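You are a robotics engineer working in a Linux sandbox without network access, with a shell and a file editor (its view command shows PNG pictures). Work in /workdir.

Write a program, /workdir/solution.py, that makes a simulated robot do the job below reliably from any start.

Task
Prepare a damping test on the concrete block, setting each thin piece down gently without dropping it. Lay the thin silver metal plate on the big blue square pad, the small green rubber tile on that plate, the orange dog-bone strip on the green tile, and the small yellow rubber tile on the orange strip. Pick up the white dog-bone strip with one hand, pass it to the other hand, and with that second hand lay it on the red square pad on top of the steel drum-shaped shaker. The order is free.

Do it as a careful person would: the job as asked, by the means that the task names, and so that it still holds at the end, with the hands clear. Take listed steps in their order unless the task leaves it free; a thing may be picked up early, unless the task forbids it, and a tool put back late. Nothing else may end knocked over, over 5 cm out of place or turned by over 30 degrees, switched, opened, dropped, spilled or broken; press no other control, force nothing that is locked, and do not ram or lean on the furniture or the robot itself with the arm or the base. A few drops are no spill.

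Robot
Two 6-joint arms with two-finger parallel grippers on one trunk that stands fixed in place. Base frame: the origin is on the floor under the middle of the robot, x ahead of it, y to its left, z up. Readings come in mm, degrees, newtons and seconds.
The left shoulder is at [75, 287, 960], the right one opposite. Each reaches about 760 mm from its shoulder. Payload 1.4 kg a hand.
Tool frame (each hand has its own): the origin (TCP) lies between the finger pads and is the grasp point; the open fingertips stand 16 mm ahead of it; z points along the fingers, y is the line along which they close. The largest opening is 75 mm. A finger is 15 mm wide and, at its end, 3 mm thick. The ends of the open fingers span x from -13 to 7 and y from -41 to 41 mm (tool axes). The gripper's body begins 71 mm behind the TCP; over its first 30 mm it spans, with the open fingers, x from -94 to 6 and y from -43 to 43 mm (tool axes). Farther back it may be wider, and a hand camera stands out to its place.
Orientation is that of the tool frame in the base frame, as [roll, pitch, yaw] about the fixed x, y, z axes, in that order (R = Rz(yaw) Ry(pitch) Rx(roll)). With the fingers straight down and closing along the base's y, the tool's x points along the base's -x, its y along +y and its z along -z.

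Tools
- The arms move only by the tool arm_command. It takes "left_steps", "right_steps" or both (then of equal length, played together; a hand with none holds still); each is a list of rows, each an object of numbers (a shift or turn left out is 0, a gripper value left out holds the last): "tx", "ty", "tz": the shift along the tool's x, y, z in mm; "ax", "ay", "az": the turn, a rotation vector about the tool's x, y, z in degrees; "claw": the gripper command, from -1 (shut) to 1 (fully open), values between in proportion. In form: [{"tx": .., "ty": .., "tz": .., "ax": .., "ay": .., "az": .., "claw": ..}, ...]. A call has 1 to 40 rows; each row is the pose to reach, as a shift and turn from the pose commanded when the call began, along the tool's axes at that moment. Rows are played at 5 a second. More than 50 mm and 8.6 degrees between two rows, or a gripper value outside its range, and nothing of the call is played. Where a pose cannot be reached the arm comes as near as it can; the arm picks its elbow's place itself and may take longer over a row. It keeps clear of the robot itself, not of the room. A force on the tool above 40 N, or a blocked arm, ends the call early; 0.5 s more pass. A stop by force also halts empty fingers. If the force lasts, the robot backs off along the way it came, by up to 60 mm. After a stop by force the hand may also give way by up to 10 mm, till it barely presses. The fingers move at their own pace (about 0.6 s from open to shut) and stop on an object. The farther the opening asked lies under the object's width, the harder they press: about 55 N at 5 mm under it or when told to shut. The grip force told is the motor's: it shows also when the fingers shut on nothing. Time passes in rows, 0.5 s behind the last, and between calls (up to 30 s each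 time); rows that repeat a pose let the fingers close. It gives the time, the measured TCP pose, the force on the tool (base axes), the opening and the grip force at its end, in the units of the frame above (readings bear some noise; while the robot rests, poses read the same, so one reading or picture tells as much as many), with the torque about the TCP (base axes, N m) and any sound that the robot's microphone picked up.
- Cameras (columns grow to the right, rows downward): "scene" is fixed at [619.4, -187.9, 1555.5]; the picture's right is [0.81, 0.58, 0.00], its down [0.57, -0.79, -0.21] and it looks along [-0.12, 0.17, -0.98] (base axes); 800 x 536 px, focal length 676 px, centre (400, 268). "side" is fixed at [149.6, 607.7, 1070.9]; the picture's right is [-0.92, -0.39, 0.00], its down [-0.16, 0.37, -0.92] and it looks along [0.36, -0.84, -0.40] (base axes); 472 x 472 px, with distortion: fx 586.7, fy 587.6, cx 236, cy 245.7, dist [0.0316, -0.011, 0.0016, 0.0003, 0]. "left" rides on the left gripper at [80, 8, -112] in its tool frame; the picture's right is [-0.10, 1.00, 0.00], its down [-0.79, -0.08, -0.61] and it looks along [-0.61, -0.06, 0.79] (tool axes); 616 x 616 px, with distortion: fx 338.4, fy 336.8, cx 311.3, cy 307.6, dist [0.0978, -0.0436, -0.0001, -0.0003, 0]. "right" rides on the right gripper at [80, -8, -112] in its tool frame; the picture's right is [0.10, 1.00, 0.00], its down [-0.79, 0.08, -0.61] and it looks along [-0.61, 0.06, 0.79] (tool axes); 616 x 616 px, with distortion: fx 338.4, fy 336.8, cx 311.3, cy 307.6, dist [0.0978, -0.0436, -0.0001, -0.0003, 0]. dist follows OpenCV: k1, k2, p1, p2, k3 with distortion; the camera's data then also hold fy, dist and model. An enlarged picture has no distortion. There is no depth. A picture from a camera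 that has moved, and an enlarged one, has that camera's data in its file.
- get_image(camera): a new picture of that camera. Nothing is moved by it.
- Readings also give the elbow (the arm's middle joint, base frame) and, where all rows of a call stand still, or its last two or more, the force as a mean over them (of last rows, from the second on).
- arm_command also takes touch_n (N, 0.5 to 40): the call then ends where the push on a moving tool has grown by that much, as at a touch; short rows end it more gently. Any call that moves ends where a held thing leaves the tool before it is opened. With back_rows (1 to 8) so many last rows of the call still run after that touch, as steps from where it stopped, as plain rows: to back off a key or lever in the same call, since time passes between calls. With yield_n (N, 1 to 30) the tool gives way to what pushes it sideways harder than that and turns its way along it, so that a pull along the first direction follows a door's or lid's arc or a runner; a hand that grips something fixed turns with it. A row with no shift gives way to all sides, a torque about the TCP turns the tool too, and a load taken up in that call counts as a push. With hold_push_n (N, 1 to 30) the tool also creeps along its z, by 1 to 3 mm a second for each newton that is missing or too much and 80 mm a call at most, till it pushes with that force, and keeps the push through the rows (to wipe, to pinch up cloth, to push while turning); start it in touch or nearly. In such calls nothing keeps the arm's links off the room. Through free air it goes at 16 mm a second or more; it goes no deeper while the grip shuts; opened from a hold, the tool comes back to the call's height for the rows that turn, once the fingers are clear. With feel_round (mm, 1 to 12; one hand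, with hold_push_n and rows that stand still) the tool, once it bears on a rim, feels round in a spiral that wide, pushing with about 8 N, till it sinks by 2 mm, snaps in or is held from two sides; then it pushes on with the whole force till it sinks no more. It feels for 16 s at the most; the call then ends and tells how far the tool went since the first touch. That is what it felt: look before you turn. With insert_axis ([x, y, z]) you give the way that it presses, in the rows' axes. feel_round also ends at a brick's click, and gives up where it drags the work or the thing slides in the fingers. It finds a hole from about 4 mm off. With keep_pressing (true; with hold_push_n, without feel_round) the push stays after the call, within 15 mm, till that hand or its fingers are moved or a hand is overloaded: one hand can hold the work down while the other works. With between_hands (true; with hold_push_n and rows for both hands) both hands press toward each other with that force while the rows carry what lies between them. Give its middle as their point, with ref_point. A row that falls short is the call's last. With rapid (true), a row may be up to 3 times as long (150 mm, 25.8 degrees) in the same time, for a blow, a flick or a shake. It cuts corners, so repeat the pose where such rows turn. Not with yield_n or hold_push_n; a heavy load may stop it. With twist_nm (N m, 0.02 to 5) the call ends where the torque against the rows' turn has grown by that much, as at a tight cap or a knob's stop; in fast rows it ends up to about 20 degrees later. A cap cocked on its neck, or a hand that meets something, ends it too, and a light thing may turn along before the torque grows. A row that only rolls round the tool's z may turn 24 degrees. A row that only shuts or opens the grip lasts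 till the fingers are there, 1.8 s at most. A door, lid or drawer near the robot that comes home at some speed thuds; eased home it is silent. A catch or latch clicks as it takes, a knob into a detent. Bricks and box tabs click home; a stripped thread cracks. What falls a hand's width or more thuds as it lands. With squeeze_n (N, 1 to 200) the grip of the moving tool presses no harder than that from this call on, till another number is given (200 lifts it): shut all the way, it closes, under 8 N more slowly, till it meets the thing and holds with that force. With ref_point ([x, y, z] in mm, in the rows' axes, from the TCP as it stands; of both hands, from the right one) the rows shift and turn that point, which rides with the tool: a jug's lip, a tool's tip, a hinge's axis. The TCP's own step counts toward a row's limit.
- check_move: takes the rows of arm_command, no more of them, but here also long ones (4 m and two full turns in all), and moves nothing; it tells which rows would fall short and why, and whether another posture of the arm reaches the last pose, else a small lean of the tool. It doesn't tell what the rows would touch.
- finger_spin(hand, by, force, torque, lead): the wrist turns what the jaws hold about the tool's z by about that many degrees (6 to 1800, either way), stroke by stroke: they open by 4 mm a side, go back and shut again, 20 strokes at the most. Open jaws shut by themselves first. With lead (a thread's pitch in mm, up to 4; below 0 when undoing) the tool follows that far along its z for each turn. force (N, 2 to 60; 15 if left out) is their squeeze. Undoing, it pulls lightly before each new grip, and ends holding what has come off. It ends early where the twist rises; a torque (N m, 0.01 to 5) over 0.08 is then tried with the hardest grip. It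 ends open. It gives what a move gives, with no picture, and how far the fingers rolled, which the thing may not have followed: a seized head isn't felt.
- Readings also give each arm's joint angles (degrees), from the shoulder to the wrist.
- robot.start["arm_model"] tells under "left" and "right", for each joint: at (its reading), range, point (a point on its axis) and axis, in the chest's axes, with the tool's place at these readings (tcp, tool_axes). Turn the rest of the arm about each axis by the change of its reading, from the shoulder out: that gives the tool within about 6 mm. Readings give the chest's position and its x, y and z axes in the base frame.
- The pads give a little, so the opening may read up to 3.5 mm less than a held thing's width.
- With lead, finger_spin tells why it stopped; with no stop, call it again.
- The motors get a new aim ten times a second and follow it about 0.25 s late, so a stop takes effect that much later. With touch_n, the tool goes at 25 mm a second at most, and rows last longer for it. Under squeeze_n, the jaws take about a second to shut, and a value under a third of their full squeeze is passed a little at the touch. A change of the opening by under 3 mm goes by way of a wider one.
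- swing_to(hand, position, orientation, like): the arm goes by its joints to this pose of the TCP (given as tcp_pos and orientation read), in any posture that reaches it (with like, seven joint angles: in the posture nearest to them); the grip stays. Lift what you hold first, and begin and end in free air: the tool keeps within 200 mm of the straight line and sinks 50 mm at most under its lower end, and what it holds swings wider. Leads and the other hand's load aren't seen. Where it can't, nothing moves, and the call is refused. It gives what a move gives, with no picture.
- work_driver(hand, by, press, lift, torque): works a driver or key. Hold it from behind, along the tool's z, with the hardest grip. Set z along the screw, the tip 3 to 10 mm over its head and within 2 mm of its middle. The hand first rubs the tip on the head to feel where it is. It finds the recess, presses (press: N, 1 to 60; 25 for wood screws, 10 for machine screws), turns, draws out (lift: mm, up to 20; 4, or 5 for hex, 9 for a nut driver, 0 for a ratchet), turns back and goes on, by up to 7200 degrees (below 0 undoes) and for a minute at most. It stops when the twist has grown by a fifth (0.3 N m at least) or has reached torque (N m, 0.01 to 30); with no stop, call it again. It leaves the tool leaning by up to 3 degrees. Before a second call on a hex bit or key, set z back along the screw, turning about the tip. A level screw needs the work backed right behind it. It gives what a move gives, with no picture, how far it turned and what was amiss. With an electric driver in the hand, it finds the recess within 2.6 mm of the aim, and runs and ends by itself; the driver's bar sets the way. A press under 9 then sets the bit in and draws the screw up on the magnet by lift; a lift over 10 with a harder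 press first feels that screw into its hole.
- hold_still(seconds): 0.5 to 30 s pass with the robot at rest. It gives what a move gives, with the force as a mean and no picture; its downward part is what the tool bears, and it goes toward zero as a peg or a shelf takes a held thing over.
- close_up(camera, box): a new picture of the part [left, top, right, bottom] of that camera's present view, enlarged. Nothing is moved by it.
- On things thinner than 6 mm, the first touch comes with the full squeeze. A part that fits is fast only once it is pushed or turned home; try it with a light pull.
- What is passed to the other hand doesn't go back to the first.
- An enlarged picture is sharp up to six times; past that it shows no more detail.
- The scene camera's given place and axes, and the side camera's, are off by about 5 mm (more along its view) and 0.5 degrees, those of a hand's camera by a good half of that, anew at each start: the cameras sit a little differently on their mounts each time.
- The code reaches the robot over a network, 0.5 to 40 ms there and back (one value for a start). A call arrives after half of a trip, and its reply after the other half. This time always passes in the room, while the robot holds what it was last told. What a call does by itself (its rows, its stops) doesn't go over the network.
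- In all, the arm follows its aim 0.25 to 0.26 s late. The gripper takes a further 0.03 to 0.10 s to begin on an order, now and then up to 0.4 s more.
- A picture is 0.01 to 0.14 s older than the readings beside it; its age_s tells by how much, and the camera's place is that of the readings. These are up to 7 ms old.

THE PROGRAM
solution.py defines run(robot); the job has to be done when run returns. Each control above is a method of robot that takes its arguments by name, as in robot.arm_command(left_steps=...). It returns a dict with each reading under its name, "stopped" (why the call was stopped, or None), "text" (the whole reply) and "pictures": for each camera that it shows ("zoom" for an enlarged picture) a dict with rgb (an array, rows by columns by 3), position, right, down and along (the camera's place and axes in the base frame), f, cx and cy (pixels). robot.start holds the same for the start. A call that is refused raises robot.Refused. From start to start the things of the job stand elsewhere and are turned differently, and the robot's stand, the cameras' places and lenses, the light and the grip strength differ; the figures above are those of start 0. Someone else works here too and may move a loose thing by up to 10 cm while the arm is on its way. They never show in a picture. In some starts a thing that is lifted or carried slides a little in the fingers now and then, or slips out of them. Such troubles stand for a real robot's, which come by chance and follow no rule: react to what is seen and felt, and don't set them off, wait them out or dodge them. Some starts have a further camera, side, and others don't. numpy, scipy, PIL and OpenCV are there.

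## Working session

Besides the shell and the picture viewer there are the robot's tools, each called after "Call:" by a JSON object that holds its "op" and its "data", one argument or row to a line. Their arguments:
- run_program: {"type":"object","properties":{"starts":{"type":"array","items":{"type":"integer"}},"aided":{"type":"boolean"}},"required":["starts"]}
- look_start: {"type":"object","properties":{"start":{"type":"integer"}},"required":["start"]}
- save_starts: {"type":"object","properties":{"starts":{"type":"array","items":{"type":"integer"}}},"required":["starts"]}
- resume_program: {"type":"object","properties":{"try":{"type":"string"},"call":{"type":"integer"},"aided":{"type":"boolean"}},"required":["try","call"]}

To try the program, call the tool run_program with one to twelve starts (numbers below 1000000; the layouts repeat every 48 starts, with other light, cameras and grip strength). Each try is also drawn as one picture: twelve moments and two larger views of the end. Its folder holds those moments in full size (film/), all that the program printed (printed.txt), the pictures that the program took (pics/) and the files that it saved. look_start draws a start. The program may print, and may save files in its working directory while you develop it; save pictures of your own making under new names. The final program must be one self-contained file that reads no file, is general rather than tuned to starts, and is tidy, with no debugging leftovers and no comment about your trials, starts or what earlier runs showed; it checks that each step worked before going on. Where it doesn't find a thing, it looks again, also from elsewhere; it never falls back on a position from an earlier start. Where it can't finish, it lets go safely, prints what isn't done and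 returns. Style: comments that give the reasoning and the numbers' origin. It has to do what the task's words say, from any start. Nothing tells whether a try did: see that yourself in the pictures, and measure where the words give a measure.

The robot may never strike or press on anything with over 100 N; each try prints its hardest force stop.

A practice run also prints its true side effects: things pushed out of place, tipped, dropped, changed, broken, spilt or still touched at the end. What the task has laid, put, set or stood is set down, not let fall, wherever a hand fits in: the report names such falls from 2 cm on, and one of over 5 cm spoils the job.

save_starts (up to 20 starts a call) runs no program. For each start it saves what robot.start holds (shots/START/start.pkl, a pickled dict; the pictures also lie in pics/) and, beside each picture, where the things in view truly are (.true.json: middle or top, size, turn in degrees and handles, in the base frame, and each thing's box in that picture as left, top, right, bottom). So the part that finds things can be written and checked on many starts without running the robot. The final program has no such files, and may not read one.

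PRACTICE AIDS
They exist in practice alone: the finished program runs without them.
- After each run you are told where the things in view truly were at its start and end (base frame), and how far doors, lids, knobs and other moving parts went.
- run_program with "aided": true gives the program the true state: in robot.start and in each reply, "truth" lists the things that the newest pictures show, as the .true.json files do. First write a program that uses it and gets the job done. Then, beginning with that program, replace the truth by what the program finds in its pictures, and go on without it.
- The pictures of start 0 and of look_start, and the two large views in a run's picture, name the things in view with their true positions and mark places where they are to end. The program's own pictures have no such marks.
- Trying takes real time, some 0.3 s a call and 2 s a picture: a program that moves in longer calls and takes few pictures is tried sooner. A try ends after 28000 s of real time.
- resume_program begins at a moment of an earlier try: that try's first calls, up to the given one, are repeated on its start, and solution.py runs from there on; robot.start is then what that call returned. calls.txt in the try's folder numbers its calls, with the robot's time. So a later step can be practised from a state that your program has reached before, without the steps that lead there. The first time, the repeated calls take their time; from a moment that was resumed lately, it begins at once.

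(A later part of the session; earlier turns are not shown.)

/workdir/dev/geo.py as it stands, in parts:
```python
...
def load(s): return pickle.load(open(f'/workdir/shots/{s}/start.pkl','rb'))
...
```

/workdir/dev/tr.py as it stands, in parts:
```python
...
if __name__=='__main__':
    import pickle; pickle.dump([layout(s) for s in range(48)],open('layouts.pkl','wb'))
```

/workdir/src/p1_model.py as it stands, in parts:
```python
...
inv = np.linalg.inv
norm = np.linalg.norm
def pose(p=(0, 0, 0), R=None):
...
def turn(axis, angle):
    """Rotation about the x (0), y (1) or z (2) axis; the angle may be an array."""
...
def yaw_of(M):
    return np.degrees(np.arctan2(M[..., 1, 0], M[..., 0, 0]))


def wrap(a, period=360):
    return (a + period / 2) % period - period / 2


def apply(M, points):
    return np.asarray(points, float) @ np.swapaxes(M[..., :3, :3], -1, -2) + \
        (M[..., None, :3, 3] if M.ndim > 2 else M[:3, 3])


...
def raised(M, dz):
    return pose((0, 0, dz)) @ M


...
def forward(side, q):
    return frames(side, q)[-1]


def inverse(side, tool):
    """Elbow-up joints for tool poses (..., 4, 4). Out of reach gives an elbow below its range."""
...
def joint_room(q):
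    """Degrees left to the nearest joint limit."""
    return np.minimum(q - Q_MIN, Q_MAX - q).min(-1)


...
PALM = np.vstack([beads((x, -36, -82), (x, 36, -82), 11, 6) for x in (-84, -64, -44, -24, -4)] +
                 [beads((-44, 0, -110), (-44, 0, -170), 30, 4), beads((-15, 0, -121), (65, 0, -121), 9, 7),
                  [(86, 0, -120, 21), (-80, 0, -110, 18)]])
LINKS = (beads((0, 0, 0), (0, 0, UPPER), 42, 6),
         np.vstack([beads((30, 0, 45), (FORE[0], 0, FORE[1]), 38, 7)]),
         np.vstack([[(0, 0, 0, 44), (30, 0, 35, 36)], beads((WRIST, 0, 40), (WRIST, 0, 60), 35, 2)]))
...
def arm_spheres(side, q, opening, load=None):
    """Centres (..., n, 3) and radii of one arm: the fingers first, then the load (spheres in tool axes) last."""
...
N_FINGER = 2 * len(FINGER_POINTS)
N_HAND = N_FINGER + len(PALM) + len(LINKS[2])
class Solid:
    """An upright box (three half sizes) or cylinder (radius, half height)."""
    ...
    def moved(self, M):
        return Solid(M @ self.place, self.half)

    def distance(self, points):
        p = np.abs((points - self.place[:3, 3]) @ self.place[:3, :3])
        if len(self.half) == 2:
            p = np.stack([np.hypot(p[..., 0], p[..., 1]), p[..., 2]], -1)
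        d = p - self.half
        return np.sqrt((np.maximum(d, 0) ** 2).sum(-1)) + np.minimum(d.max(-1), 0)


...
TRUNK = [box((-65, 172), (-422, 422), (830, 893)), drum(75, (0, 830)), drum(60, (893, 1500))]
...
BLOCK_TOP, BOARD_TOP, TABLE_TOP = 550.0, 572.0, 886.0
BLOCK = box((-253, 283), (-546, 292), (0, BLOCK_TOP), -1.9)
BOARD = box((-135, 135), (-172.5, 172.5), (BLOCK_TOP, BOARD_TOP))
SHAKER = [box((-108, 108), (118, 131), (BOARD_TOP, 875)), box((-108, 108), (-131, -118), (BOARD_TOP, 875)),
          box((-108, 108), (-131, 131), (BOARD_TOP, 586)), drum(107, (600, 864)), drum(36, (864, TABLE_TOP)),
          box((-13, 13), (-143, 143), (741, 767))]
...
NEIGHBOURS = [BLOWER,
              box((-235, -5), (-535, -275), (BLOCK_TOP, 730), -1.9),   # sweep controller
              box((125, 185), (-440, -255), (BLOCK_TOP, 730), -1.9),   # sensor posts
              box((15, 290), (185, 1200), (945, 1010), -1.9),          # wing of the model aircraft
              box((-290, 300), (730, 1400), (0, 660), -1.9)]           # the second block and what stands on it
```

```bash
cd /workdir/src; cat > p2_plan.py <<'E'


# ----------------------------------------------------------------------------
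# The pieces. A piece's frame sits in the middle of its underside, x along it.
# ----------------------------------------------------------------------------
SIZE = {"plate": (60, 30, 2), "blue": (70, 70, 20), "red": (70, 70, 20), "green": (44, 44, 16),
        "yellow": (44, 44, 16), "orange": (120, 24, 6), "white": (120, 24, 6)}
STRIPS = ("orange", "white")
TAB_FROM, NECK_TO, NECK_WIDTH = 36.0, 26.4, 8.0  # the dog-bone's outline, from its middle
GOAL = {"plate": "blue", "green": "plate", "orange": "green", "yellow": "orange", "white": "red"}
OTHER = {"left": "right", "right": "left"}
HOVER = 55.0  # height from which a piece is looked at and approached


def piece_solids(name, M):
    half = np.array(SIZE[name]) / 2
    if name not in STRIPS:
        return [Solid(M @ pose((0, 0, half[2])), half)]
    return [Solid(M @ pose((0, 0, 3)), (60, NECK_WIDTH / 2, 3))] + \
        [Solid(M @ pose((s * 45, 0, 3)), (15, 12, 3)) for s in (-1, 1)]


def piece_spheres(name, M):
    """The piece as small spheres, for a load in the hand."""
    x, y, z = np.array(SIZE[name]) / 2
    r = min(z, 5)
    points = [(a, b, z) for a in np.linspace(r - x, x - r, 5) for b in (r - y, y - r)]
    return np.c_[apply(M, points), np.full(len(points), r)]


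class World:
    """What is known to stand where, in the base frame."""

    def __init__(self, bench, pieces):
        self.bench, self.pieces = bench, dict(pieces)
        self.block, self.board = BLOCK.moved(bench), BOARD.moved(bench)
        self.rig = [s.moved(bench) for s in SHAKER + NEIGHBOURS]

    def changed(self, **pieces):
        return World(self.bench, {n: M for n, M in {**self.pieces, **pieces}.items() if M is not None})

    def top(self, name):
        return self.pieces[name] @ pose((0, 0, SIZE[name][2]))

    def gaps(self, side, q, opening, load=None, skip=(), other=None):
        """Least distances for joints q (n, 6): of the arm from the rig, the trunk and the other arm
        (spheres); of fingers and load from low things; of the rest of the hand from low things
        and the block; of fingers and load from the block."""
        C, r = arm_spheres(side, q, opening, load)
        C = C.astype(np.float32)
        fine = np.arange(len(r)) < N_FINGER
        if load is not None:
            fine[-len(load):] = True

        def nearest(solids):
            d = np.full(C.shape[:2], 99.0)
            for s in solids:
                # Nothing of an arm lies more than 130 mm from one of these few spheres.
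                rows = s.distance(C[:, N_FINGER + 14::9]).min(1) < 230
                if rows.any():
                    d[rows] = np.minimum(d[rows], s.distance(C[rows]) - r)
            return d

        rig = nearest(self.rig).min(1)
        rig = np.minimum(rig, nearest(TRUNK)[:, :N_HAND + len(LINKS[1])].min(1))
        if other is not None:
            rig = np.minimum(rig, sphere_gap((C, r), other))
        low = nearest([self.board] + [s for n, M in self.pieces.items() if n not in skip for s in piece_solids(n, M)])
        block = nearest([self.block])
        return rig, low[:, fine].min(1), np.minimum(low, block)[:, ~fine].min(1), block[:, fine].min(1)


def sphere_gap(a, b):
    (A, ra), (B, rb) = a, b
    A, B = A.astype(np.float32), B.astype(np.float32)
    d2 = (A * A).sum(-1)[..., :, None] + (B * B).sum(-1)[..., None, :] - 2 * A @ np.swapaxes(B, -1, -2)
    return (np.sqrt(np.maximum(d2, 0)) - (ra[:, None] + rb).astype(np.float32)).min((-1, -2))


# ----------------------------------------------------------------------------
# Grasps. A margin of 1 is ample: 15 mm from the rig, 5 mm between a finger and
# a low thing, 10 mm under the camera and 12 degrees to every joint limit. The
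# camera puts the fingertips within about 2 mm and the hand within 1 degree.
# ----------------------------------------------------------------------------
def margin(world, side, tool, opening, load=None, skip=(), rises=(0, 20, HOVER)):
    """Margin of tool poses (n, 4, 4) and of the way straight up from them."""
    worst = np.ones(len(tool))
    for dz in rises:
        q = inverse(side, raised(tool, dz))
        worst = np.minimum(worst, joint_room(q) / 12)
        live = worst > 0
        if live.any():
            rig, fine, body, _ = world.gaps(side, q[live], opening, load, skip)
            worst[live] = np.minimum.reduce([worst[live], rig / 15, fine / 5, body / 10])
    return worst


def grip_pose(heading, along, height, tilt, lean=0.0, skew=0.0):
    """Tool pose in a piece's frame. The fingers close across the heading, their tips `along` it from
    the middle and `height` over the underside; the hand tilts forward, leans sideways, and is skewed."""
    along, height, tilt = np.broadcast_arrays(along, height, tilt)
    height = height + 5 * np.abs(np.sin(np.radians(tilt)))  # the tip is 10 mm long
    return turn(2, heading) @ pose(np.stack([along, 0 * along, height], -1)) @ turn(2, skew) @ turn(0, lean) \
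        @ turn(1, 180 - tilt) @ pose((-2, 0, -16))


class Grasp:
    """One way to hold a piece. A leaning or skewed hand turns the piece square as it shuts."""

    def __init__(self, name, heading, along, tilt, lean=0.0, skew=0.0):
        self.name, self.heading, self.along, self.tilt, self.lean, self.skew = name, heading, along, tilt, lean, skew
        self.width = SIZE[name][1 if heading % 180 == 0 else 0]
        if name in STRIPS and abs(along) < NECK_TO:
            self.width = NECK_WIDTH
        self.opening = min(self.width + 13, 75)
        # Thin pieces are taken with the tips on the block, tiles with the tips well above their underside.
        self.height = 4.0 if SIZE[name][2] > 10 else 0.0
        self.cost = abs(lean) / 70 + abs(skew) / 100 + 0.25 * (self.width > 50)
        if name == "plate":
            self.cost += abs(tilt) / 150  # upright tips bear on the 2 mm edge with their whole length
        else:
            self.cost += abs(tilt - 15) / 400
        if name in STRIPS:
            self.cost += 0.04 * (abs(along) > 50)
        else:
            self.cost += abs(along) / 100

    def key(self):
        return self.along, self.tilt, self.heading % 180 if self.name == "plate" else 0

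    def lift(self):
        """How far the middle between the tips rises when the lower tip of a leaning hand is on the block."""
        return (self.opening / 2 + 3) * abs(np.sin(np.radians(self.lean)))

    def tool(self):
        return grip_pose(self.heading, self.along, self.height + self.lift(), self.tilt, self.lean, self.skew)

    def hold(self):
        """The piece in tool axes once it is held."""
        return inv(grip_pose(self.heading, self.along, self.height, self.tilt))


def grasp_choices(name):
    tilts = np.arange(-20, 61, 5.0)
    if name not in STRIPS:
        return [Grasp(name, h, a, t, 0, k) for h in (0, 90, 180, 270) for a in (0, -7, 7) for t in tilts
                for k in (0, -10, 10)]
    # A lean of 16 degrees on the neck, or 8 on a tab, leaves the upper finger 3 of the 6 mm to bear on.
    return [Grasp(name, h, a, t, lean, k) for h in (0, 180) for a in (-53, -47, -16, -8, 0, 8, 16, 47, 53)
            for t in tilts for lean in ((0, -8, 8, -16, 16) if abs(a) < NECK_TO else (0, -8, 8))
            for k in (0, -10, 10, -20, 20)]


def ranked_picks(world, name, side, shunned=()):
    """The best pick for each way of holding the piece, as (score, grasp), best first."""
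    grasps = [g for g in grasp_choices(name) if (side, g.heading) + g.key() not in shunned]
    H, A, Z, T, L, K, cost, opening = np.array([(g.heading, g.along, g.height + g.lift(), g.tilt, g.lean, g.skew,
                                                 g.cost, g.opening) for g in grasps]).T
    tools = world.pieces[name] @ grip_pose(H, A, Z, T, L, K)
    score = np.minimum(joint_room(inverse(side, tools)) / 12, 1) - cost
    best = {}
    order = [i for i in np.argsort(-score) if score[i] > -0.3]
    for start in range(0, len(order), 300):
        chunk = np.array([i for i in order[start:start + 300] if score[i] > best.get(grasps[i].key(), (-9,))[0]], int)
        if best and score[order[start]] < max(s for s, _ in best.values()) - 0.35:
            break
        for w in np.unique(opening[chunk]):
            ids = chunk[opening[chunk] == w]
            for i, m in zip(ids, margin(world, side, tools[ids], w, skip=(name,))):
                if m > 0.15 and m - cost[i] > best.get(grasps[i].key(), (-9,))[0]:
                    best[grasps[i].key()] = (m - cost[i], grasps[i])
    return sorted(best.values(), key=lambda e: -e[0])


def ranked_lays(world, name, side, hold, width, spot):
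    """Ways to lay a held piece on a spot, as (score, pose of the piece), best first."""
    yaws = np.arange(0, 360, 10.0)
    # A strip may lie a little short of the red pad's middle where the arm reaches no farther.
    shorts = (0, 8, 16, 22) if name == "white" and spot[2, 3] > TABLE_TOP else (0,)
    lays = []
    for short in shorts:
        places = pose(spot[:3, 3]) @ turn(2, yaws) @ pose((short * np.sign(inv(hold)[0, 3]), 0, 0))
        tools = places @ inv(hold)
        under = [n for n, M in world.pieces.items()
                 if norm(M[:2, 3] - spot[:2, 3]) < 25 and M[2, 3] < spot[2, 3] and n in GOAL.values()]
        m = margin(world, side, tools, width + 10, piece_spheres(name, hold), skip=[name] + under)
        m -= short / 80 + np.abs(inverse(side, tools)[:, 5]) / 1500
        lays += [(s, M) for s, M in zip(m, places) if s > 0]
        if lays and max(s for s, _ in lays) > 0.8:
            break
    return sorted(lays, key=lambda e: -e[0])


def plan_move(world, name, shunned=()):
    """Best (score, side, grasp) to take a piece to its goal with one hand, or None."""
    best = None
    picks = [(s, side, g) for side in OTHER for s, g in ranked_picks(world, name, side, shunned)]
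    for score, side, g in sorted(picks, key=lambda e: -e[0]):
        if best and score <= best[0]:
            break
        lays = ranked_lays(world, name, side, g.hold(), g.width, world.top(GOAL[name]))
        if lays:
            score -= 1 - lays[0][0]
            if not best or score > best[0]:
                best = (score, side, g)
    return best


# ----------------------------------------------------------------------------
# The handover
# ----------------------------------------------------------------------------
BACK_OFF = 45.0  # a hand comes to the strip, and leaves it, along its fingers from this far


def second_grasps(world, side):
    """Ways of holding the white strip by a tab with which this hand can lay it on the red pad."""
    found = []
    for along in (-48, -54):
        for tilt in np.arange(20, 96, 5.0):
            g = Grasp("white", 0, along, tilt)
            lays = ranked_lays(world, "white", side, g.hold(), g.width, world.top("red"))
            if lays:
                found.append((lays[0][0] - g.cost, along, tilt))
    return found


def plan_handover(world, giver, hold, width, seconds):
    """Best (score, pose of the strip, the taker's grasp) for a strip that the giver holds, or None."""
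    taker = OTHER[giver]
    rest = np.array([0, 30, 90, 0, 0, 0.0])
    hand = N_FINGER + len(PALM)

    def hand_spheres(tool, opening):
        C, r = arm_spheres(giver, rest, opening)
        return apply(tool @ inv(forward(giver, rest)), C[:hand]), r[:hand]

    pairs = []
    for score, along, tilt in seconds:
        for heading in (0, 180):
            g = Grasp("white", heading, along, tilt)
            gap = min(sphere_gap(hand_spheres(inv(hold), width + 16), hand_spheres(g.tool() @ pose((0, 0, -d)), 44))
                      for d in (0, BACK_OFF / 2))
            pairs.append((score - max(0, 1 - gap / 18), g))
    # The strip is passed over the block and low, so that it comes to no harm should it slip.
    X, Y, Z, W = [a.ravel() for a in np.meshgrid(np.arange(250, 600, 30.0), np.arange(-270, 271, 30.0),
                                                 (625.0, 665.0, 720.0, 800.0), np.arange(0, 360, 15.0))]
    places = pose(np.c_[X, Y, Z]) @ turn(2, W)
    inside = -Solid(world.block.place, world.block.half + (0, 0, 2000)).distance(places[:, :3, 3])
    cost = (Z - 625) / 700 + 0.3 * np.clip(1 - inside / 50, 0, 1.5) + np.clip(-inside, 0, 400) / 2000
    room = np.minimum(joint_room(inverse(giver, places @ inv(hold))) / 15, 1)
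    best = None
    for pair_score, g in sorted(pairs, key=lambda e: -e[0])[:6]:
        if best and pair_score <= best[0] or pair_score < -0.3:
            break
        bound = np.minimum(room, joint_room(inverse(taker, places @ g.tool())) / 15)
        order = [i for i in np.argsort(cost - bound)[:900] if bound[i] > 0.3]
        for start in range(0, len(order), 100):
            ids = np.array(order[start:start + 100])
            if best and pair_score + bound[ids[0]] - 1 - cost[ids[0]] <= best[0]:
                break
            m, arms = bound[ids], []
            for side, tool, w in ((giver, inv(hold), width + 16), (taker, g.tool(), 44)):
                for d in (BACK_OFF, 0):
                    q = inverse(side, places[ids] @ tool @ pose((0, 0, -d)))
                    m = np.minimum.reduce([m, joint_room(q) / 15] + [x / 22 for x in world.gaps(side, q, w, skip=("white",))])
                arms.append(arm_spheres(side, q, w))
            for a, b in (arms, arms[::-1]):
                m = np.minimum(m, sphere_gap((a[0][:, hand:], a[1][hand:]), b) / 25)
            i = np.argmax(m - cost[ids])
            if m[i] > 0.3 and (not best or pair_score + m[i] - 1 - cost[ids[i]] > best[0]):
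                best = (pair_score + m[i] - 1 - cost[ids[i]], places[ids[i]], g)
    return best


def plan_white(world, shunned=()):
    """Best (score, giver, grasp) for the white strip, or None."""
    best = None
    for giver in OTHER:
        picks = [(s - 0.3 * (g.along > -TAB_FROM), g) for s, g in ranked_picks(world, "white", giver, shunned)]
        seconds = second_grasps(world, OTHER[giver]) if picks else []
        for score, g in sorted(picks, key=lambda e: -e[0])[:8] if seconds else []:
            if best and score + max(seconds)[0] - 1 <= best[0] + 0.05:
                break
            handover = plan_handover(world, giver, g.hold(), g.width, seconds)
            if handover and (not best or score + handover[0] - 1 > best[0]):
                best = (score + handover[0] - 1, giver, g)
    return best


# ----------------------------------------------------------------------------
# Paths: straight legs in (x, y, z, heading, lean, tilt), so a load stays level
# ----------------------------------------------------------------------------
def to_coordinates(side, tool):
    heading, lean, pitch = Rotation.from_matrix(tool[:3, :3]).as_euler("ZXY", degrees=True)
    azimuth = inverse(side, tool)[0]
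    return np.r_[tool[:3, 3], azimuth + wrap(heading - azimuth), lean, wrap(180 - pitch)]


def from_coordinates(c):
    return pose(c[..., :3]) @ turn(2, c[..., 3]) @ turn(0, c[..., 4]) @ turn(1, 180 - c[..., 5])


def path_length(c):
    step = np.diff(c, axis=-2)
    return np.maximum(norm(step[..., :3], axis=-1), 4 * norm(step[..., 3:], axis=-1))


def plan_path(world, side, start, goal, opening, load=None, skip=(), other=None):
    """Corners of a path between two tool poses and its least gap. It keeps 30 mm from everything
    where it can, and otherwise hardly less than its two ends do."""
    a, b = to_coordinates(side, start), to_coordinates(side, goal)
    n = int(np.clip(path_length(np.array([a, b]))[0] / 35, 4, 10))
    t = np.linspace(0, 1, n + 1)[:, None]

    def gaps_along(corners):
        c = np.concatenate([corners[:, i, None] * (1 - t) + corners[:, i + 1, None] * t for i in range(3)], 1)
        q = inverse(side, from_coordinates(c.reshape(-1, 6)))
        gap = np.minimum.reduce(list(world.gaps(side, q, opening, load, skip, other)) + [joint_room(q) * 4])
        return gap.reshape(len(corners), -1), c

    best = np.linspace(a, b, 4)
    ends = gaps_along(best[None])[0][0, [0, -1]]
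    rng = np.random.default_rng(0)
    for spread in (0, 1, 1, 1, .6, .6, .3, .3, .15, 1.5, 1, .5, .3, .15):
        corners = np.repeat(best[None], 1 if spread == 0 else 30, 0)
        shared = rng.normal(size=(len(corners) - 1, 1, 6))
        corners[1:, 1:3] += spread * (shared + 0.7 * rng.normal(size=(len(corners) - 1, 2, 6))) * (50, 50, 45, 12, 2, 7)
        gap, c = gaps_along(corners)
        way = np.c_[np.zeros(len(c)), np.cumsum(path_length(c), 1)]
        wanted = np.minimum(30, np.minimum(ends[0] - 2 + 0.15 * way, ends[1] - 2 + 0.15 * (way[:, -1:] - way)))
        short = np.maximum(wanted - gap, 0)
        i = np.argmin(way[:, -1] + 25 * short.max(1) + 60 * short.mean(1))
        best, least = corners[i], gap[i].min()
        if short[i].max() < (4 if spread != .15 else 12):
            break
    return best, least
E
cd ../dev; cat > lib.py <<'E'
import glob,sys
sys.path.insert(0,'/workdir/dev')
for _f in sorted(glob.glob('/workdir/src/p[0-9]_*.py')): exec(compile(open(_f).read(),_f,'exec'))
np.set_printoptions(precision=2,suppress=True,linewidth=200)
E
cat > feas3.py <<'E'
from lib import *
import pickle,time,sys
LAY=pickle.load(open('layouts.pkl','rb'))
def ds(p): return 'NONE'+' '*26 if not p else f'{p[0]:4.1f} {p[1][0]} t{p[2].tilt:3.0f} a{p[2].along:3.0f} l{p[2].lean:3.0f} k{p[2].skew:3.0f} w{p[2].width:2.0f}'
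for s in (range(48) if len(sys.argv)<2 else map(int,sys.argv[1:])):
    t0=time.time(); w=World(*LAY[s]); p=plan_white(w); line=f'{s:2d} W '+ds(p)
    if p:
        h=plan_handover(w,p[1],p[2].hold(),p[2].width,second_grasps(w,OTHER[p[1]])); line+=f' @{h[1][:3,3].astype(int)} y{yaw_of(h[1]):4.0f} t{h[2].tilt:2.0f} a{h[2].along}'
    w=w.changed(white=None); t1=time.time()
    for n in('plate','green','orange','yellow'):
        p=plan_move(w,n); line+=' | '+ds(p)
        M=ranked_lays(w,n,p[1],p[2].hold(),p[2].width,w.top(GOAL[n]))[0][1] if p else w.top(GOAL[n])
        w=w.changed(**{n:M})
    print(line,'%.0f %.0f'%(t1-t0,time.time()-t1),flush=True)
E
timeout 550 python3 feas3.py
```

```text
 0 W  0.9 l t 15 a-47 l  0 k  0 w24 @[490  30 625] y-120 t60 a-48 |  0.8 r t 30 a  0 l  0 k  0 w30 |  1.0 l t 20 a  0 l  0 k  0 w44 |  0.8 l t 35 a -8 l -8 k  0 w 8 |  0.6 l t 55 a  0 l  0 k  0 w44 3 2
 1 W  0.9 l t 15 a-47 l  0 k  0 w24 @[460 120 625] y-105 t60 a-48 |  0.8 r t 30 a  0 l  0 k  0 w30 |  1.0 r t 15 a  0 l  0 k  0 w44 |  1.0 l t 20 a-47 l  0 k  0 w24 |  0.8 r t 50 a -7 l  0 k  0 w44 5 3
 2 W  0.9 l t 25 a-47 l  0 k  0 w24 @[400  60 625] y  90 t50 a-48 |  0.9 r t 20 a  0 l  0 k  0 w30 |  1.0 l t 15 a  0 l  0 k  0 w44 |  1.0 l t 15 a-47 l  0 k  0 w24 |  0.8 l t 50 a -7 l  0 k  0 w44 3 2
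 3 W  0.9 l t 20 a-47 l  0 k  0 w24 @[430  30 625] y  60 t55 a-48 |  0.8 r t 30 a  0 l  0 k  0 w30 |  1.0 l t 15 a  0 l  0 k  0 w44 |  1.0 l t 15 a-47 l  0 k  0 w24 |  0.8 l t 50 a -7 l  0 k  0 w44 4 3
 4 W  0.8 l t 15 a-47 l  8 k  0 w24 @[430  90 625] y-105 t60 a-48 |  1.0 r t  0 a  0 l  0 k  0 w30 |  1.0 l t 15 a  0 l  0 k  0 w44 |  1.0 r t 25 a 16 l  0 k  0 w 8 |  0.6 l t 55 a  0 l  0 k  0 w44 4 4
 5 W  0.9 l t 15 a-47 l  0 k  0 w24 @[430  60 625] y-105 t60 a-48 |  1.0 r t  0 a  0 l  0 k  0 w30 |  1.0 l t 15 a  0 l  0 k  0 w44 |  0.9 l t 20 a  0 l -8 k  0 w 8 |  0.8 l t 50 a  0 l  0 k  0 w44 5 3
 6 W  0.9 l t 15 a-47 l  0 k  0 w24 @[430  60 625] y  75 t60 a-48 |  0.8 r t 35 a  0 l  0 k  0 w30 |  1.0 l t 15 a  0 l  0 k  0 w44 |  1.0 l t 15 a-47 l  0 k  0 w24 |  0.8 r t 50 a -7 l  0 k  0 w44 4 2
 7 W  0.9 l t 15 a-47 l  0 k  0 w24 @[460  60 625] y  75 t60 a-48 |  1.0 r t  0 a  0 l  0 k  0 w30 |  1.0 r t 15 a  0 l  0 k  0 w44 |  1.0 l t 25 a-47 l  0 k  0 w24 |  0.6 l t 55 a  0 l  0 k  0 w44 7 2
 8 W  0.9 l t 15 a-47 l  0 k  0 w24 @[430  90 625] y-105 t60 a-48 |  1.0 r t  0 a  0 l  0 k  0 w30 |  1.0 r t 15 a  0 l  0 k  0 w44 |  0.7 l t 20 a 16 l-16 k-10 w 8 |  0.8 r t 50 a -7 l  0 k  0 w44 4 4
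 9 W  0.9 l t 15 a-47 l  0 k  0 w24 @[430  60 625] y-105 t60 a-48 |  0.9 r t 20 a  0 l  0 k  0 w30 |  1.0 l t 25 a  0 l  0 k  0 w44 |  1.0 l t 15 a-16 l  0 k  0 w 8 |  0.8 r t 50 a -7 l  0 k  0 w44 5 2
10 W  0.3 l t 25 a-53 l  0 k  0 w24 @[400 240 720] y -75 t90 a-54 |  0.9 l t -5 a  0 l  0 k  0 w30 |  1.0 l t 10 a  0 l  0 k  0 w44 |  1.0 l t 15 a 47 l  0 k  0 w24 |  0.7 l t 55 a -7 l  0 k 10 w44 12 2
11 W  0.8 l t 20 a-47 l -8 k  0 w24 @[430  30 625] y  60 t55 a-48 |  0.8 r t 35 a  0 l  0 k  0 w30 |  1.0 r t 15 a  0 l  0 k  0 w44 |  1.0 l t 15 a-16 l  0 k  0 w 8 |  0.8 l t 50 a -7 l  0 k  0 w44 4 2
12 W  0.9 l t 30 a-47 l  0 k  0 w24 @[490  60 625] y-105 t45 a-48 |  0.9 r t 10 a  0 l  0 k  0 w30 |  1.0 l t 20 a  0 l  0 k  0 w44 |  1.0 l t 15 a-16 l  0 k  0 w 8 |  0.8 r t 50 a -7 l  0 k  0 w44 3 2
13 W  0.9 l t 15 a-47 l  0 k  0 w24 @[490  30 625] y -75 t60 a-48 |  0.5 r t 30 a -7 l  0 k  0 w60 |  1.0 r t 15 a  0 l  0 k  0 w44 |  0.9 l t 35 a-47 l  0 k  0 w24 |  0.8 r t 50 a -7 l  0 k  0 w44 3 2
14 W  0.9 l t 15 a-47 l  0 k  0 w24 @[400  60 625] y  75 t60 a-48 |  0.9 r t 20 a  0 l  0 k  0 w30 |  1.0 l t 15 a  0 l  0 k  0 w44 |  1.0 r t 15 a-47 l  0 k  0 w24 |  0.6 l t 55 a  0 l  0 k  0 w44 3 2
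15 W  0.9 l t 15 a-47 l  0 k  0 w24 @[400  60 625] y  75 t60 a-48 |  0.6 r t 40 a  0 l  0 k 10 w30 |  0.9 l t 35 a  0 l  0 k  0 w44 |  0.9 r t 45 a-47 l  0 k  0 w24 |  0.8 r t 50 a  0 l  0 k-10 w44 3 3
16 W  0.9 l t 15 a-47 l  0 k  0 w24 @[430  60 625] y-105 t60 a-48 |  1.0 r t  0 a  0 l  0 k  0 w30 |  1.0 l t 15 a  0 l  0 k  0 w44 |  0.9 r t 40 a  8 l  0 k  0 w 8 |  0.8 l t 50 a -7 l  0 k  0 w44 6 3
17 W  0.9 l t 15 a-47 l  0 k  0 w24 @[400  60 625] y  75 t60 a-48 |  0.8 r t-15 a  0 l  0 k 10 w30 |  1.0 l t 15 a  0 l  0 k  0 w44 |  1.0 l t 25 a-47 l  0 k  0 w24 |  0.8 r t 50 a -7 l  0 k  0 w44 4 3
18 W  0.9 l t 15 a-47 l  0 k  0 w24 @[430  90 625] y  60 t60 a-48 |  0.8 l t-20 a  0 l  0 k  0 w30 |  1.0 r t 15 a  0 l  0 k  0 w44 |  1.0 l t 20 a-47 l  0 k  0 w24 |  0.6 l t 55 a  0 l  0 k  0 w44 10 2
19 W  0.9 l t 15 a-47 l  0 k  0 w24 @[430  60 625] y-105 t60 a-48 |  1.0 r t  0 a  0 l  0 k  0 w30 |  1.0 l t 15 a  0 l  0 k  0 w44 |  1.0 l t 15 a  0 l  0 k  0 w 8 |  0.8 r t 50 a -7 l  0 k  0 w44 6 3
20 W  0.9 l t 15 a-47 l  0 k  0 w24 @[430  90 625] y-105 t60 a-48 |  0.5 r t 40 a  0 l  0 k  0 w60 |  1.0 r t 15 a  0 l  0 k  0 w44 |  0.9 l t 35 a-47 l  0 k  0 w24 |  0.8 r t 50 a -7 l  0 k  0 w44 5 3
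21 W  0.9 l t 15 a-47 l  0 k  0 w24 @[430  30 625] y-105 t60 a-48 |  0.6 r t -5 a  0 l  0 k  0 w60 |  1.0 r t 15 a  0 l  0 k  0 w44 |  0.9 r t 40 a  8 l  0 k  0 w 8 |  0.8 l t 50 a -7 l  0 k  0 w44 7 3
22 W  0.9 l t 15 a-47 l  0 k  0 w24 @[370   0 625] y-105 t60 a-48 |  0.9 r t 15 a  0 l  0 k  0 w30 |  1.0 r t 15 a  0 l  0 k  0 w44 |  1.0 l t 15 a 16 l  0 k  0 w 8 |  0.8 r t 50 a  0 l  0 k-10 w44 8 4
23 W  0.9 l t 15 a-47 l  0 k  0 w24 @[520  90 625] y-120 t60 a-48 |  0.8 r t 25 a  0 l  0 k  0 w30 |  1.0 l t 15 a  0 l  0 k  0 w44 |  1.0 l t 20 a-47 l  0 k  0 w24 |  0.8 l t 50 a -7 l  0 k  0 w44 4 2
24 W  0.9 l t 15 a-47 l  0 k  0 w24 @[430  30 625] y-105 t60 a-48 |  0.8 r t 35 a  0 l  0 k  0 w30 |  1.0 r t 15 a  0 l  0 k  0 w44 |  0.8 l t 30 a -8 l -8 k  0 w 8 |  0.8 r t 50 a -7 l  0 k  0 w44 7 2
25 W  0.9 l t 15 a-47 l  0 k  0 w24 @[430  90 625] y  60 t60 a-48 |  0.9 r t 10 a  0 l  0 k  0 w30 |  1.0 l t 15 a  0 l  0 k  0 w44 |  1.0 l t 15 a-47 l  0 k  0 w24 |  0.8 r t 50 a -7 l  0 k  0 w44 6 3
26 W  0.9 l t 15 a-47 l  0 k  0 w24 @[430  90 625] y-105 t60 a-48 |  0.9 r t 15 a  0 l  0 k  0 w30 |  1.0 r t 15 a  0 l  0 k  0 w44 |  1.0 r t 15 a-47 l  0 k  0 w24 |  0.8 l t 50 a -7 l  0 k  0 w44 5 4
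27 W  0.9 l t 15 a-47 l  0 k  0 w24 @[430  60 625] y-105 t60 a-48 |  0.4 r t 45 a  0 l  0 k  0 w60 |  1.0 r t 15 a  0 l  0 k  0 w44 |  1.0 l t 15 a-47 l  0 k  0 w24 |  0.8 r t 50 a  0 l  0 k-10 w44 4 3
28 W  0.9 l t 25 a-47 l  0 k  0 w24 @[460  30 625] y  75 t50 a-48 |  0.8 r t 30 a  0 l  0 k  0 w30 |  1.0 r t 15 a  0 l  0 k  0 w44 |  1.0 l t 25 a-47 l  0 k  0 w24 |  0.8 l t 50 a -7 l  0 k  0 w44 4 2
29 W  0.9 l t 15 a-47 l  0 k  0 w24 @[430  60 625] y  75 t60 a-48 |  1.0 r t  0 a  0 l  0 k  0 w30 |  1.0 l t 15 a  0 l  0 k  0 w44 |  0.9 l t 15 a  0 l -8 k  0 w 8 |  0.6 l t 55 a  0 l  0 k  0 w44 6 3
30 W  0.9 l t 15 a-47 l  0 k  0 w24 @[370  90 625] y  75 t60 a-48 |  0.9 r t 10 a  0 l  0 k  0 w30 |  1.0 l t 15 a  0 l  0 k  0 w44 |  1.0 l t 15 a-47 l  0 k  0 w24 |  0.8 r t 45 a -7 l  0 k-10 w44 6 3
31 W  0.9 l t 15 a-47 l  0 k  0 w24 @[490  30 625] y -75 t60 a-48 |  0.9 r t 20 a  0 l  0 k  0 w30 |  1.0 r t 20 a  0 l  0 k  0 w44 |  0.8 l t 20 a -8 l-16 k  0 w 8 |  0.8 r t 50 a -7 l  0 k  0 w44 3 2
32 W  0.9 l t 15 a-47 l  0 k  0 w24 @[430  60 625] y-105 t60 a-48 |  0.9 r t-10 a  0 l  0 k  0 w30 |  1.0 l t 15 a  0 l  0 k  0 w44 |  0.9 l t 15 a  0 l -8 k  0 w 8 |  0.8 r t 50 a -7 l  0 k  0 w44 6 3
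33 W  0.9 l t 25 a-47 l  0 k  0 w24 @[460  90 625] y  75 t50 a-48 |  0.8 r t 25 a  0 l  0 k  0 w30 |  1.0 r t 15 a  0 l  0 k  0 w44 |  1.0 l t 15 a -8 l  0 k  0 w 8 |  0.8 r t 50 a -7 l  0 k  0 w44 4 3
34 W  0.9 l t 15 a-47 l  0 k  0 w24 @[430  60 625] y-105 t60 a-48 |  0.9 r t 10 a  0 l  0 k  0 w30 |  1.0 l t 15 a  0 l  0 k  0 w44 |  0.6 l t 30 a-16 l 16 k 10 w 8 |  0.8 l t 45 a -7 l  0 k-10 w44 5 2
35 W  0.9 l t 30 a-47 l  0 k  0 w24 @[430  90 625] y-105 t45 a-48 |  1.0 r t  0 a  0 l  0 k  0 w30 |  1.0 l t 15 a  0 l  0 k  0 w44 |  1.0 l t 15 a-47 l  0 k  0 w24 |  0.8 r t 50 a  0 l  0 k-10 w44 3 2
36 W  0.9 l t 15 a-47 l  0 k  0 w24 @[430  60 625] y  75 t60 a-48 |  0.9 r t 10 a  0 l  0 k  0 w30 |  1.0 l t 25 a  0 l  0 k  0 w44 |  0.9 r t 45 a 47 l  0 k  0 w24 |  0.8 r t 50 a -7 l  0 k  0 w44 3 3
37 W  0.9 l t 15 a-47 l  0 k  0 w24 @[400  60 625] y  75 t60 a-48 |  0.9 r t 20 a  0 l  0 k  0 w30 |  1.0 r t 15 a  0 l  0 k  0 w44 |  0.8 l t 15 a 16 l 16 k  0 w 8 |  0.8 r t 50 a -7 l  0 k  0 w44 3 3
38 W  0.4 l t 55 a-53 l -8 k  0 w24 @[ 460 -180  625] y -75 t20 a-48 |  1.0 r t  0 a  0 l  0 k  0 w30 |  1.0 r t 15 a  0 l  0 k  0 w44 |  1.0 r t 15 a-47 l  0 k  0 w24 |  0.8 r t 50 a  0 l  0 k-10 w44 7 2
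39 W  0.9 l t 15 a-47 l  0 k  0 w24 @[400  60 625] y  75 t60 a-48 |  0.9 r t  5 a  0 l  0 k  0 w30 |  1.0 r t 15 a  0 l  0 k  0 w44 |  0.8 l t 20 a -8 l-16 k  0 w 8 |  0.8 r t 50 a -7 l  0 k  0 w44 5 3
40 W  0.9 l t 15 a-47 l  0 k  0 w24 @[430  90 625] y-105 t60 a-48 |  0.9 r t 20 a  0 l  0 k  0 w30 |  1.0 l t 15 a  0 l  0 k  0 w44 |  0.8 l t 20 a -8 l-16 k  0 w 8 |  0.8 l t 50 a -7 l  0 k  0 w44 4 3
41 W  0.9 l t 15 a-47 l  0 k  0 w24 @[430  30 625] y-105 t60 a-48 |  1.0 r t  0 a  0 l  0 k  0 w30 |  1.0 l t 15 a  0 l  0 k  0 w44 |  0.9 r t 45 a-16 l  0 k  0 w 8 |  0.8 r t 50 a  0 l  0 k-10 w44 6 2
42 W  0.9 l t 15 a-47 l  0 k  0 w24 @[400  60 625] y  75 t60 a-48 |  1.0 r t  0 a  0 l  0 k  0 w30 |  1.0 r t 15 a  0 l  0 k  0 w44 |  1.0 r t 25 a-47 l  0 k  0 w24 |  0.8 r t 50 a  0 l  0 k  0 w44 4 3
43 W  0.4 l t 15 a-16 l -8 k  0 w 8 @[460  90 625] y  75 t70 a-54 |  0.9 r t -5 a  0 l  0 k  0 w30 |  1.0 l t 15 a  0 l  0 k  0 w44 |  0.8 l t 35 a-47 l  0 k-10 w24 |  0.6 l t 55 a  0 l  0 k  0 w44 17 2
44 W  0.9 l t 20 a-47 l  0 k  0 w24 @[400   0 625] y 105 t55 a-48 |  0.7 r t 35 a  0 l  0 k 10 w30 |  1.0 r t 15 a  0 l  0 k  0 w44 |  0.9 l t 25 a-47 l  8 k  0 w24 |  0.8 r t 50 a -7 l  0 k  0 w44 4 3
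45 W  0.9 l t 15 a-47 l  0 k  0 w24 @[430  90 625] y-105 t60 a-48 |  0.8 r t-10 a  0 l  0 k 10 w30 |  1.0 r t 15 a  0 l  0 k  0 w44 |  0.8 l t 15 a 16 l 16 k  0 w 8 |  0.8 r t 50 a -7 l  0 k  0 w44 4 3
46 W  0.9 l t 15 a-47 l  0 k  0 w24 @[460  60 625] y  90 t60 a-48 |  0.4 r t 45 a  0 l  0 k  0 w60 |  1.0 l t 15 a  0 l  0 k  0 w44 |  0.9 l t 40 a 47 l  0 k  0 w24 |  0.7 r t 55 a -7 l  0 k 10 w44 3 1
47 W  0.9 l t 15 a-47 l  0 k  0 w24 @[370  90 625] y  75 t60 a-48 |  0.8 r t 35 a  0 l  0 k  0 w30 |  1.0 l t 15 a  0 l  0 k  0 w44 |  1.0 l t 15 a-16 l  0 k  0 w 8 |  0.6 l t 55 a  0 l  0 k  0 w44 6 3
```

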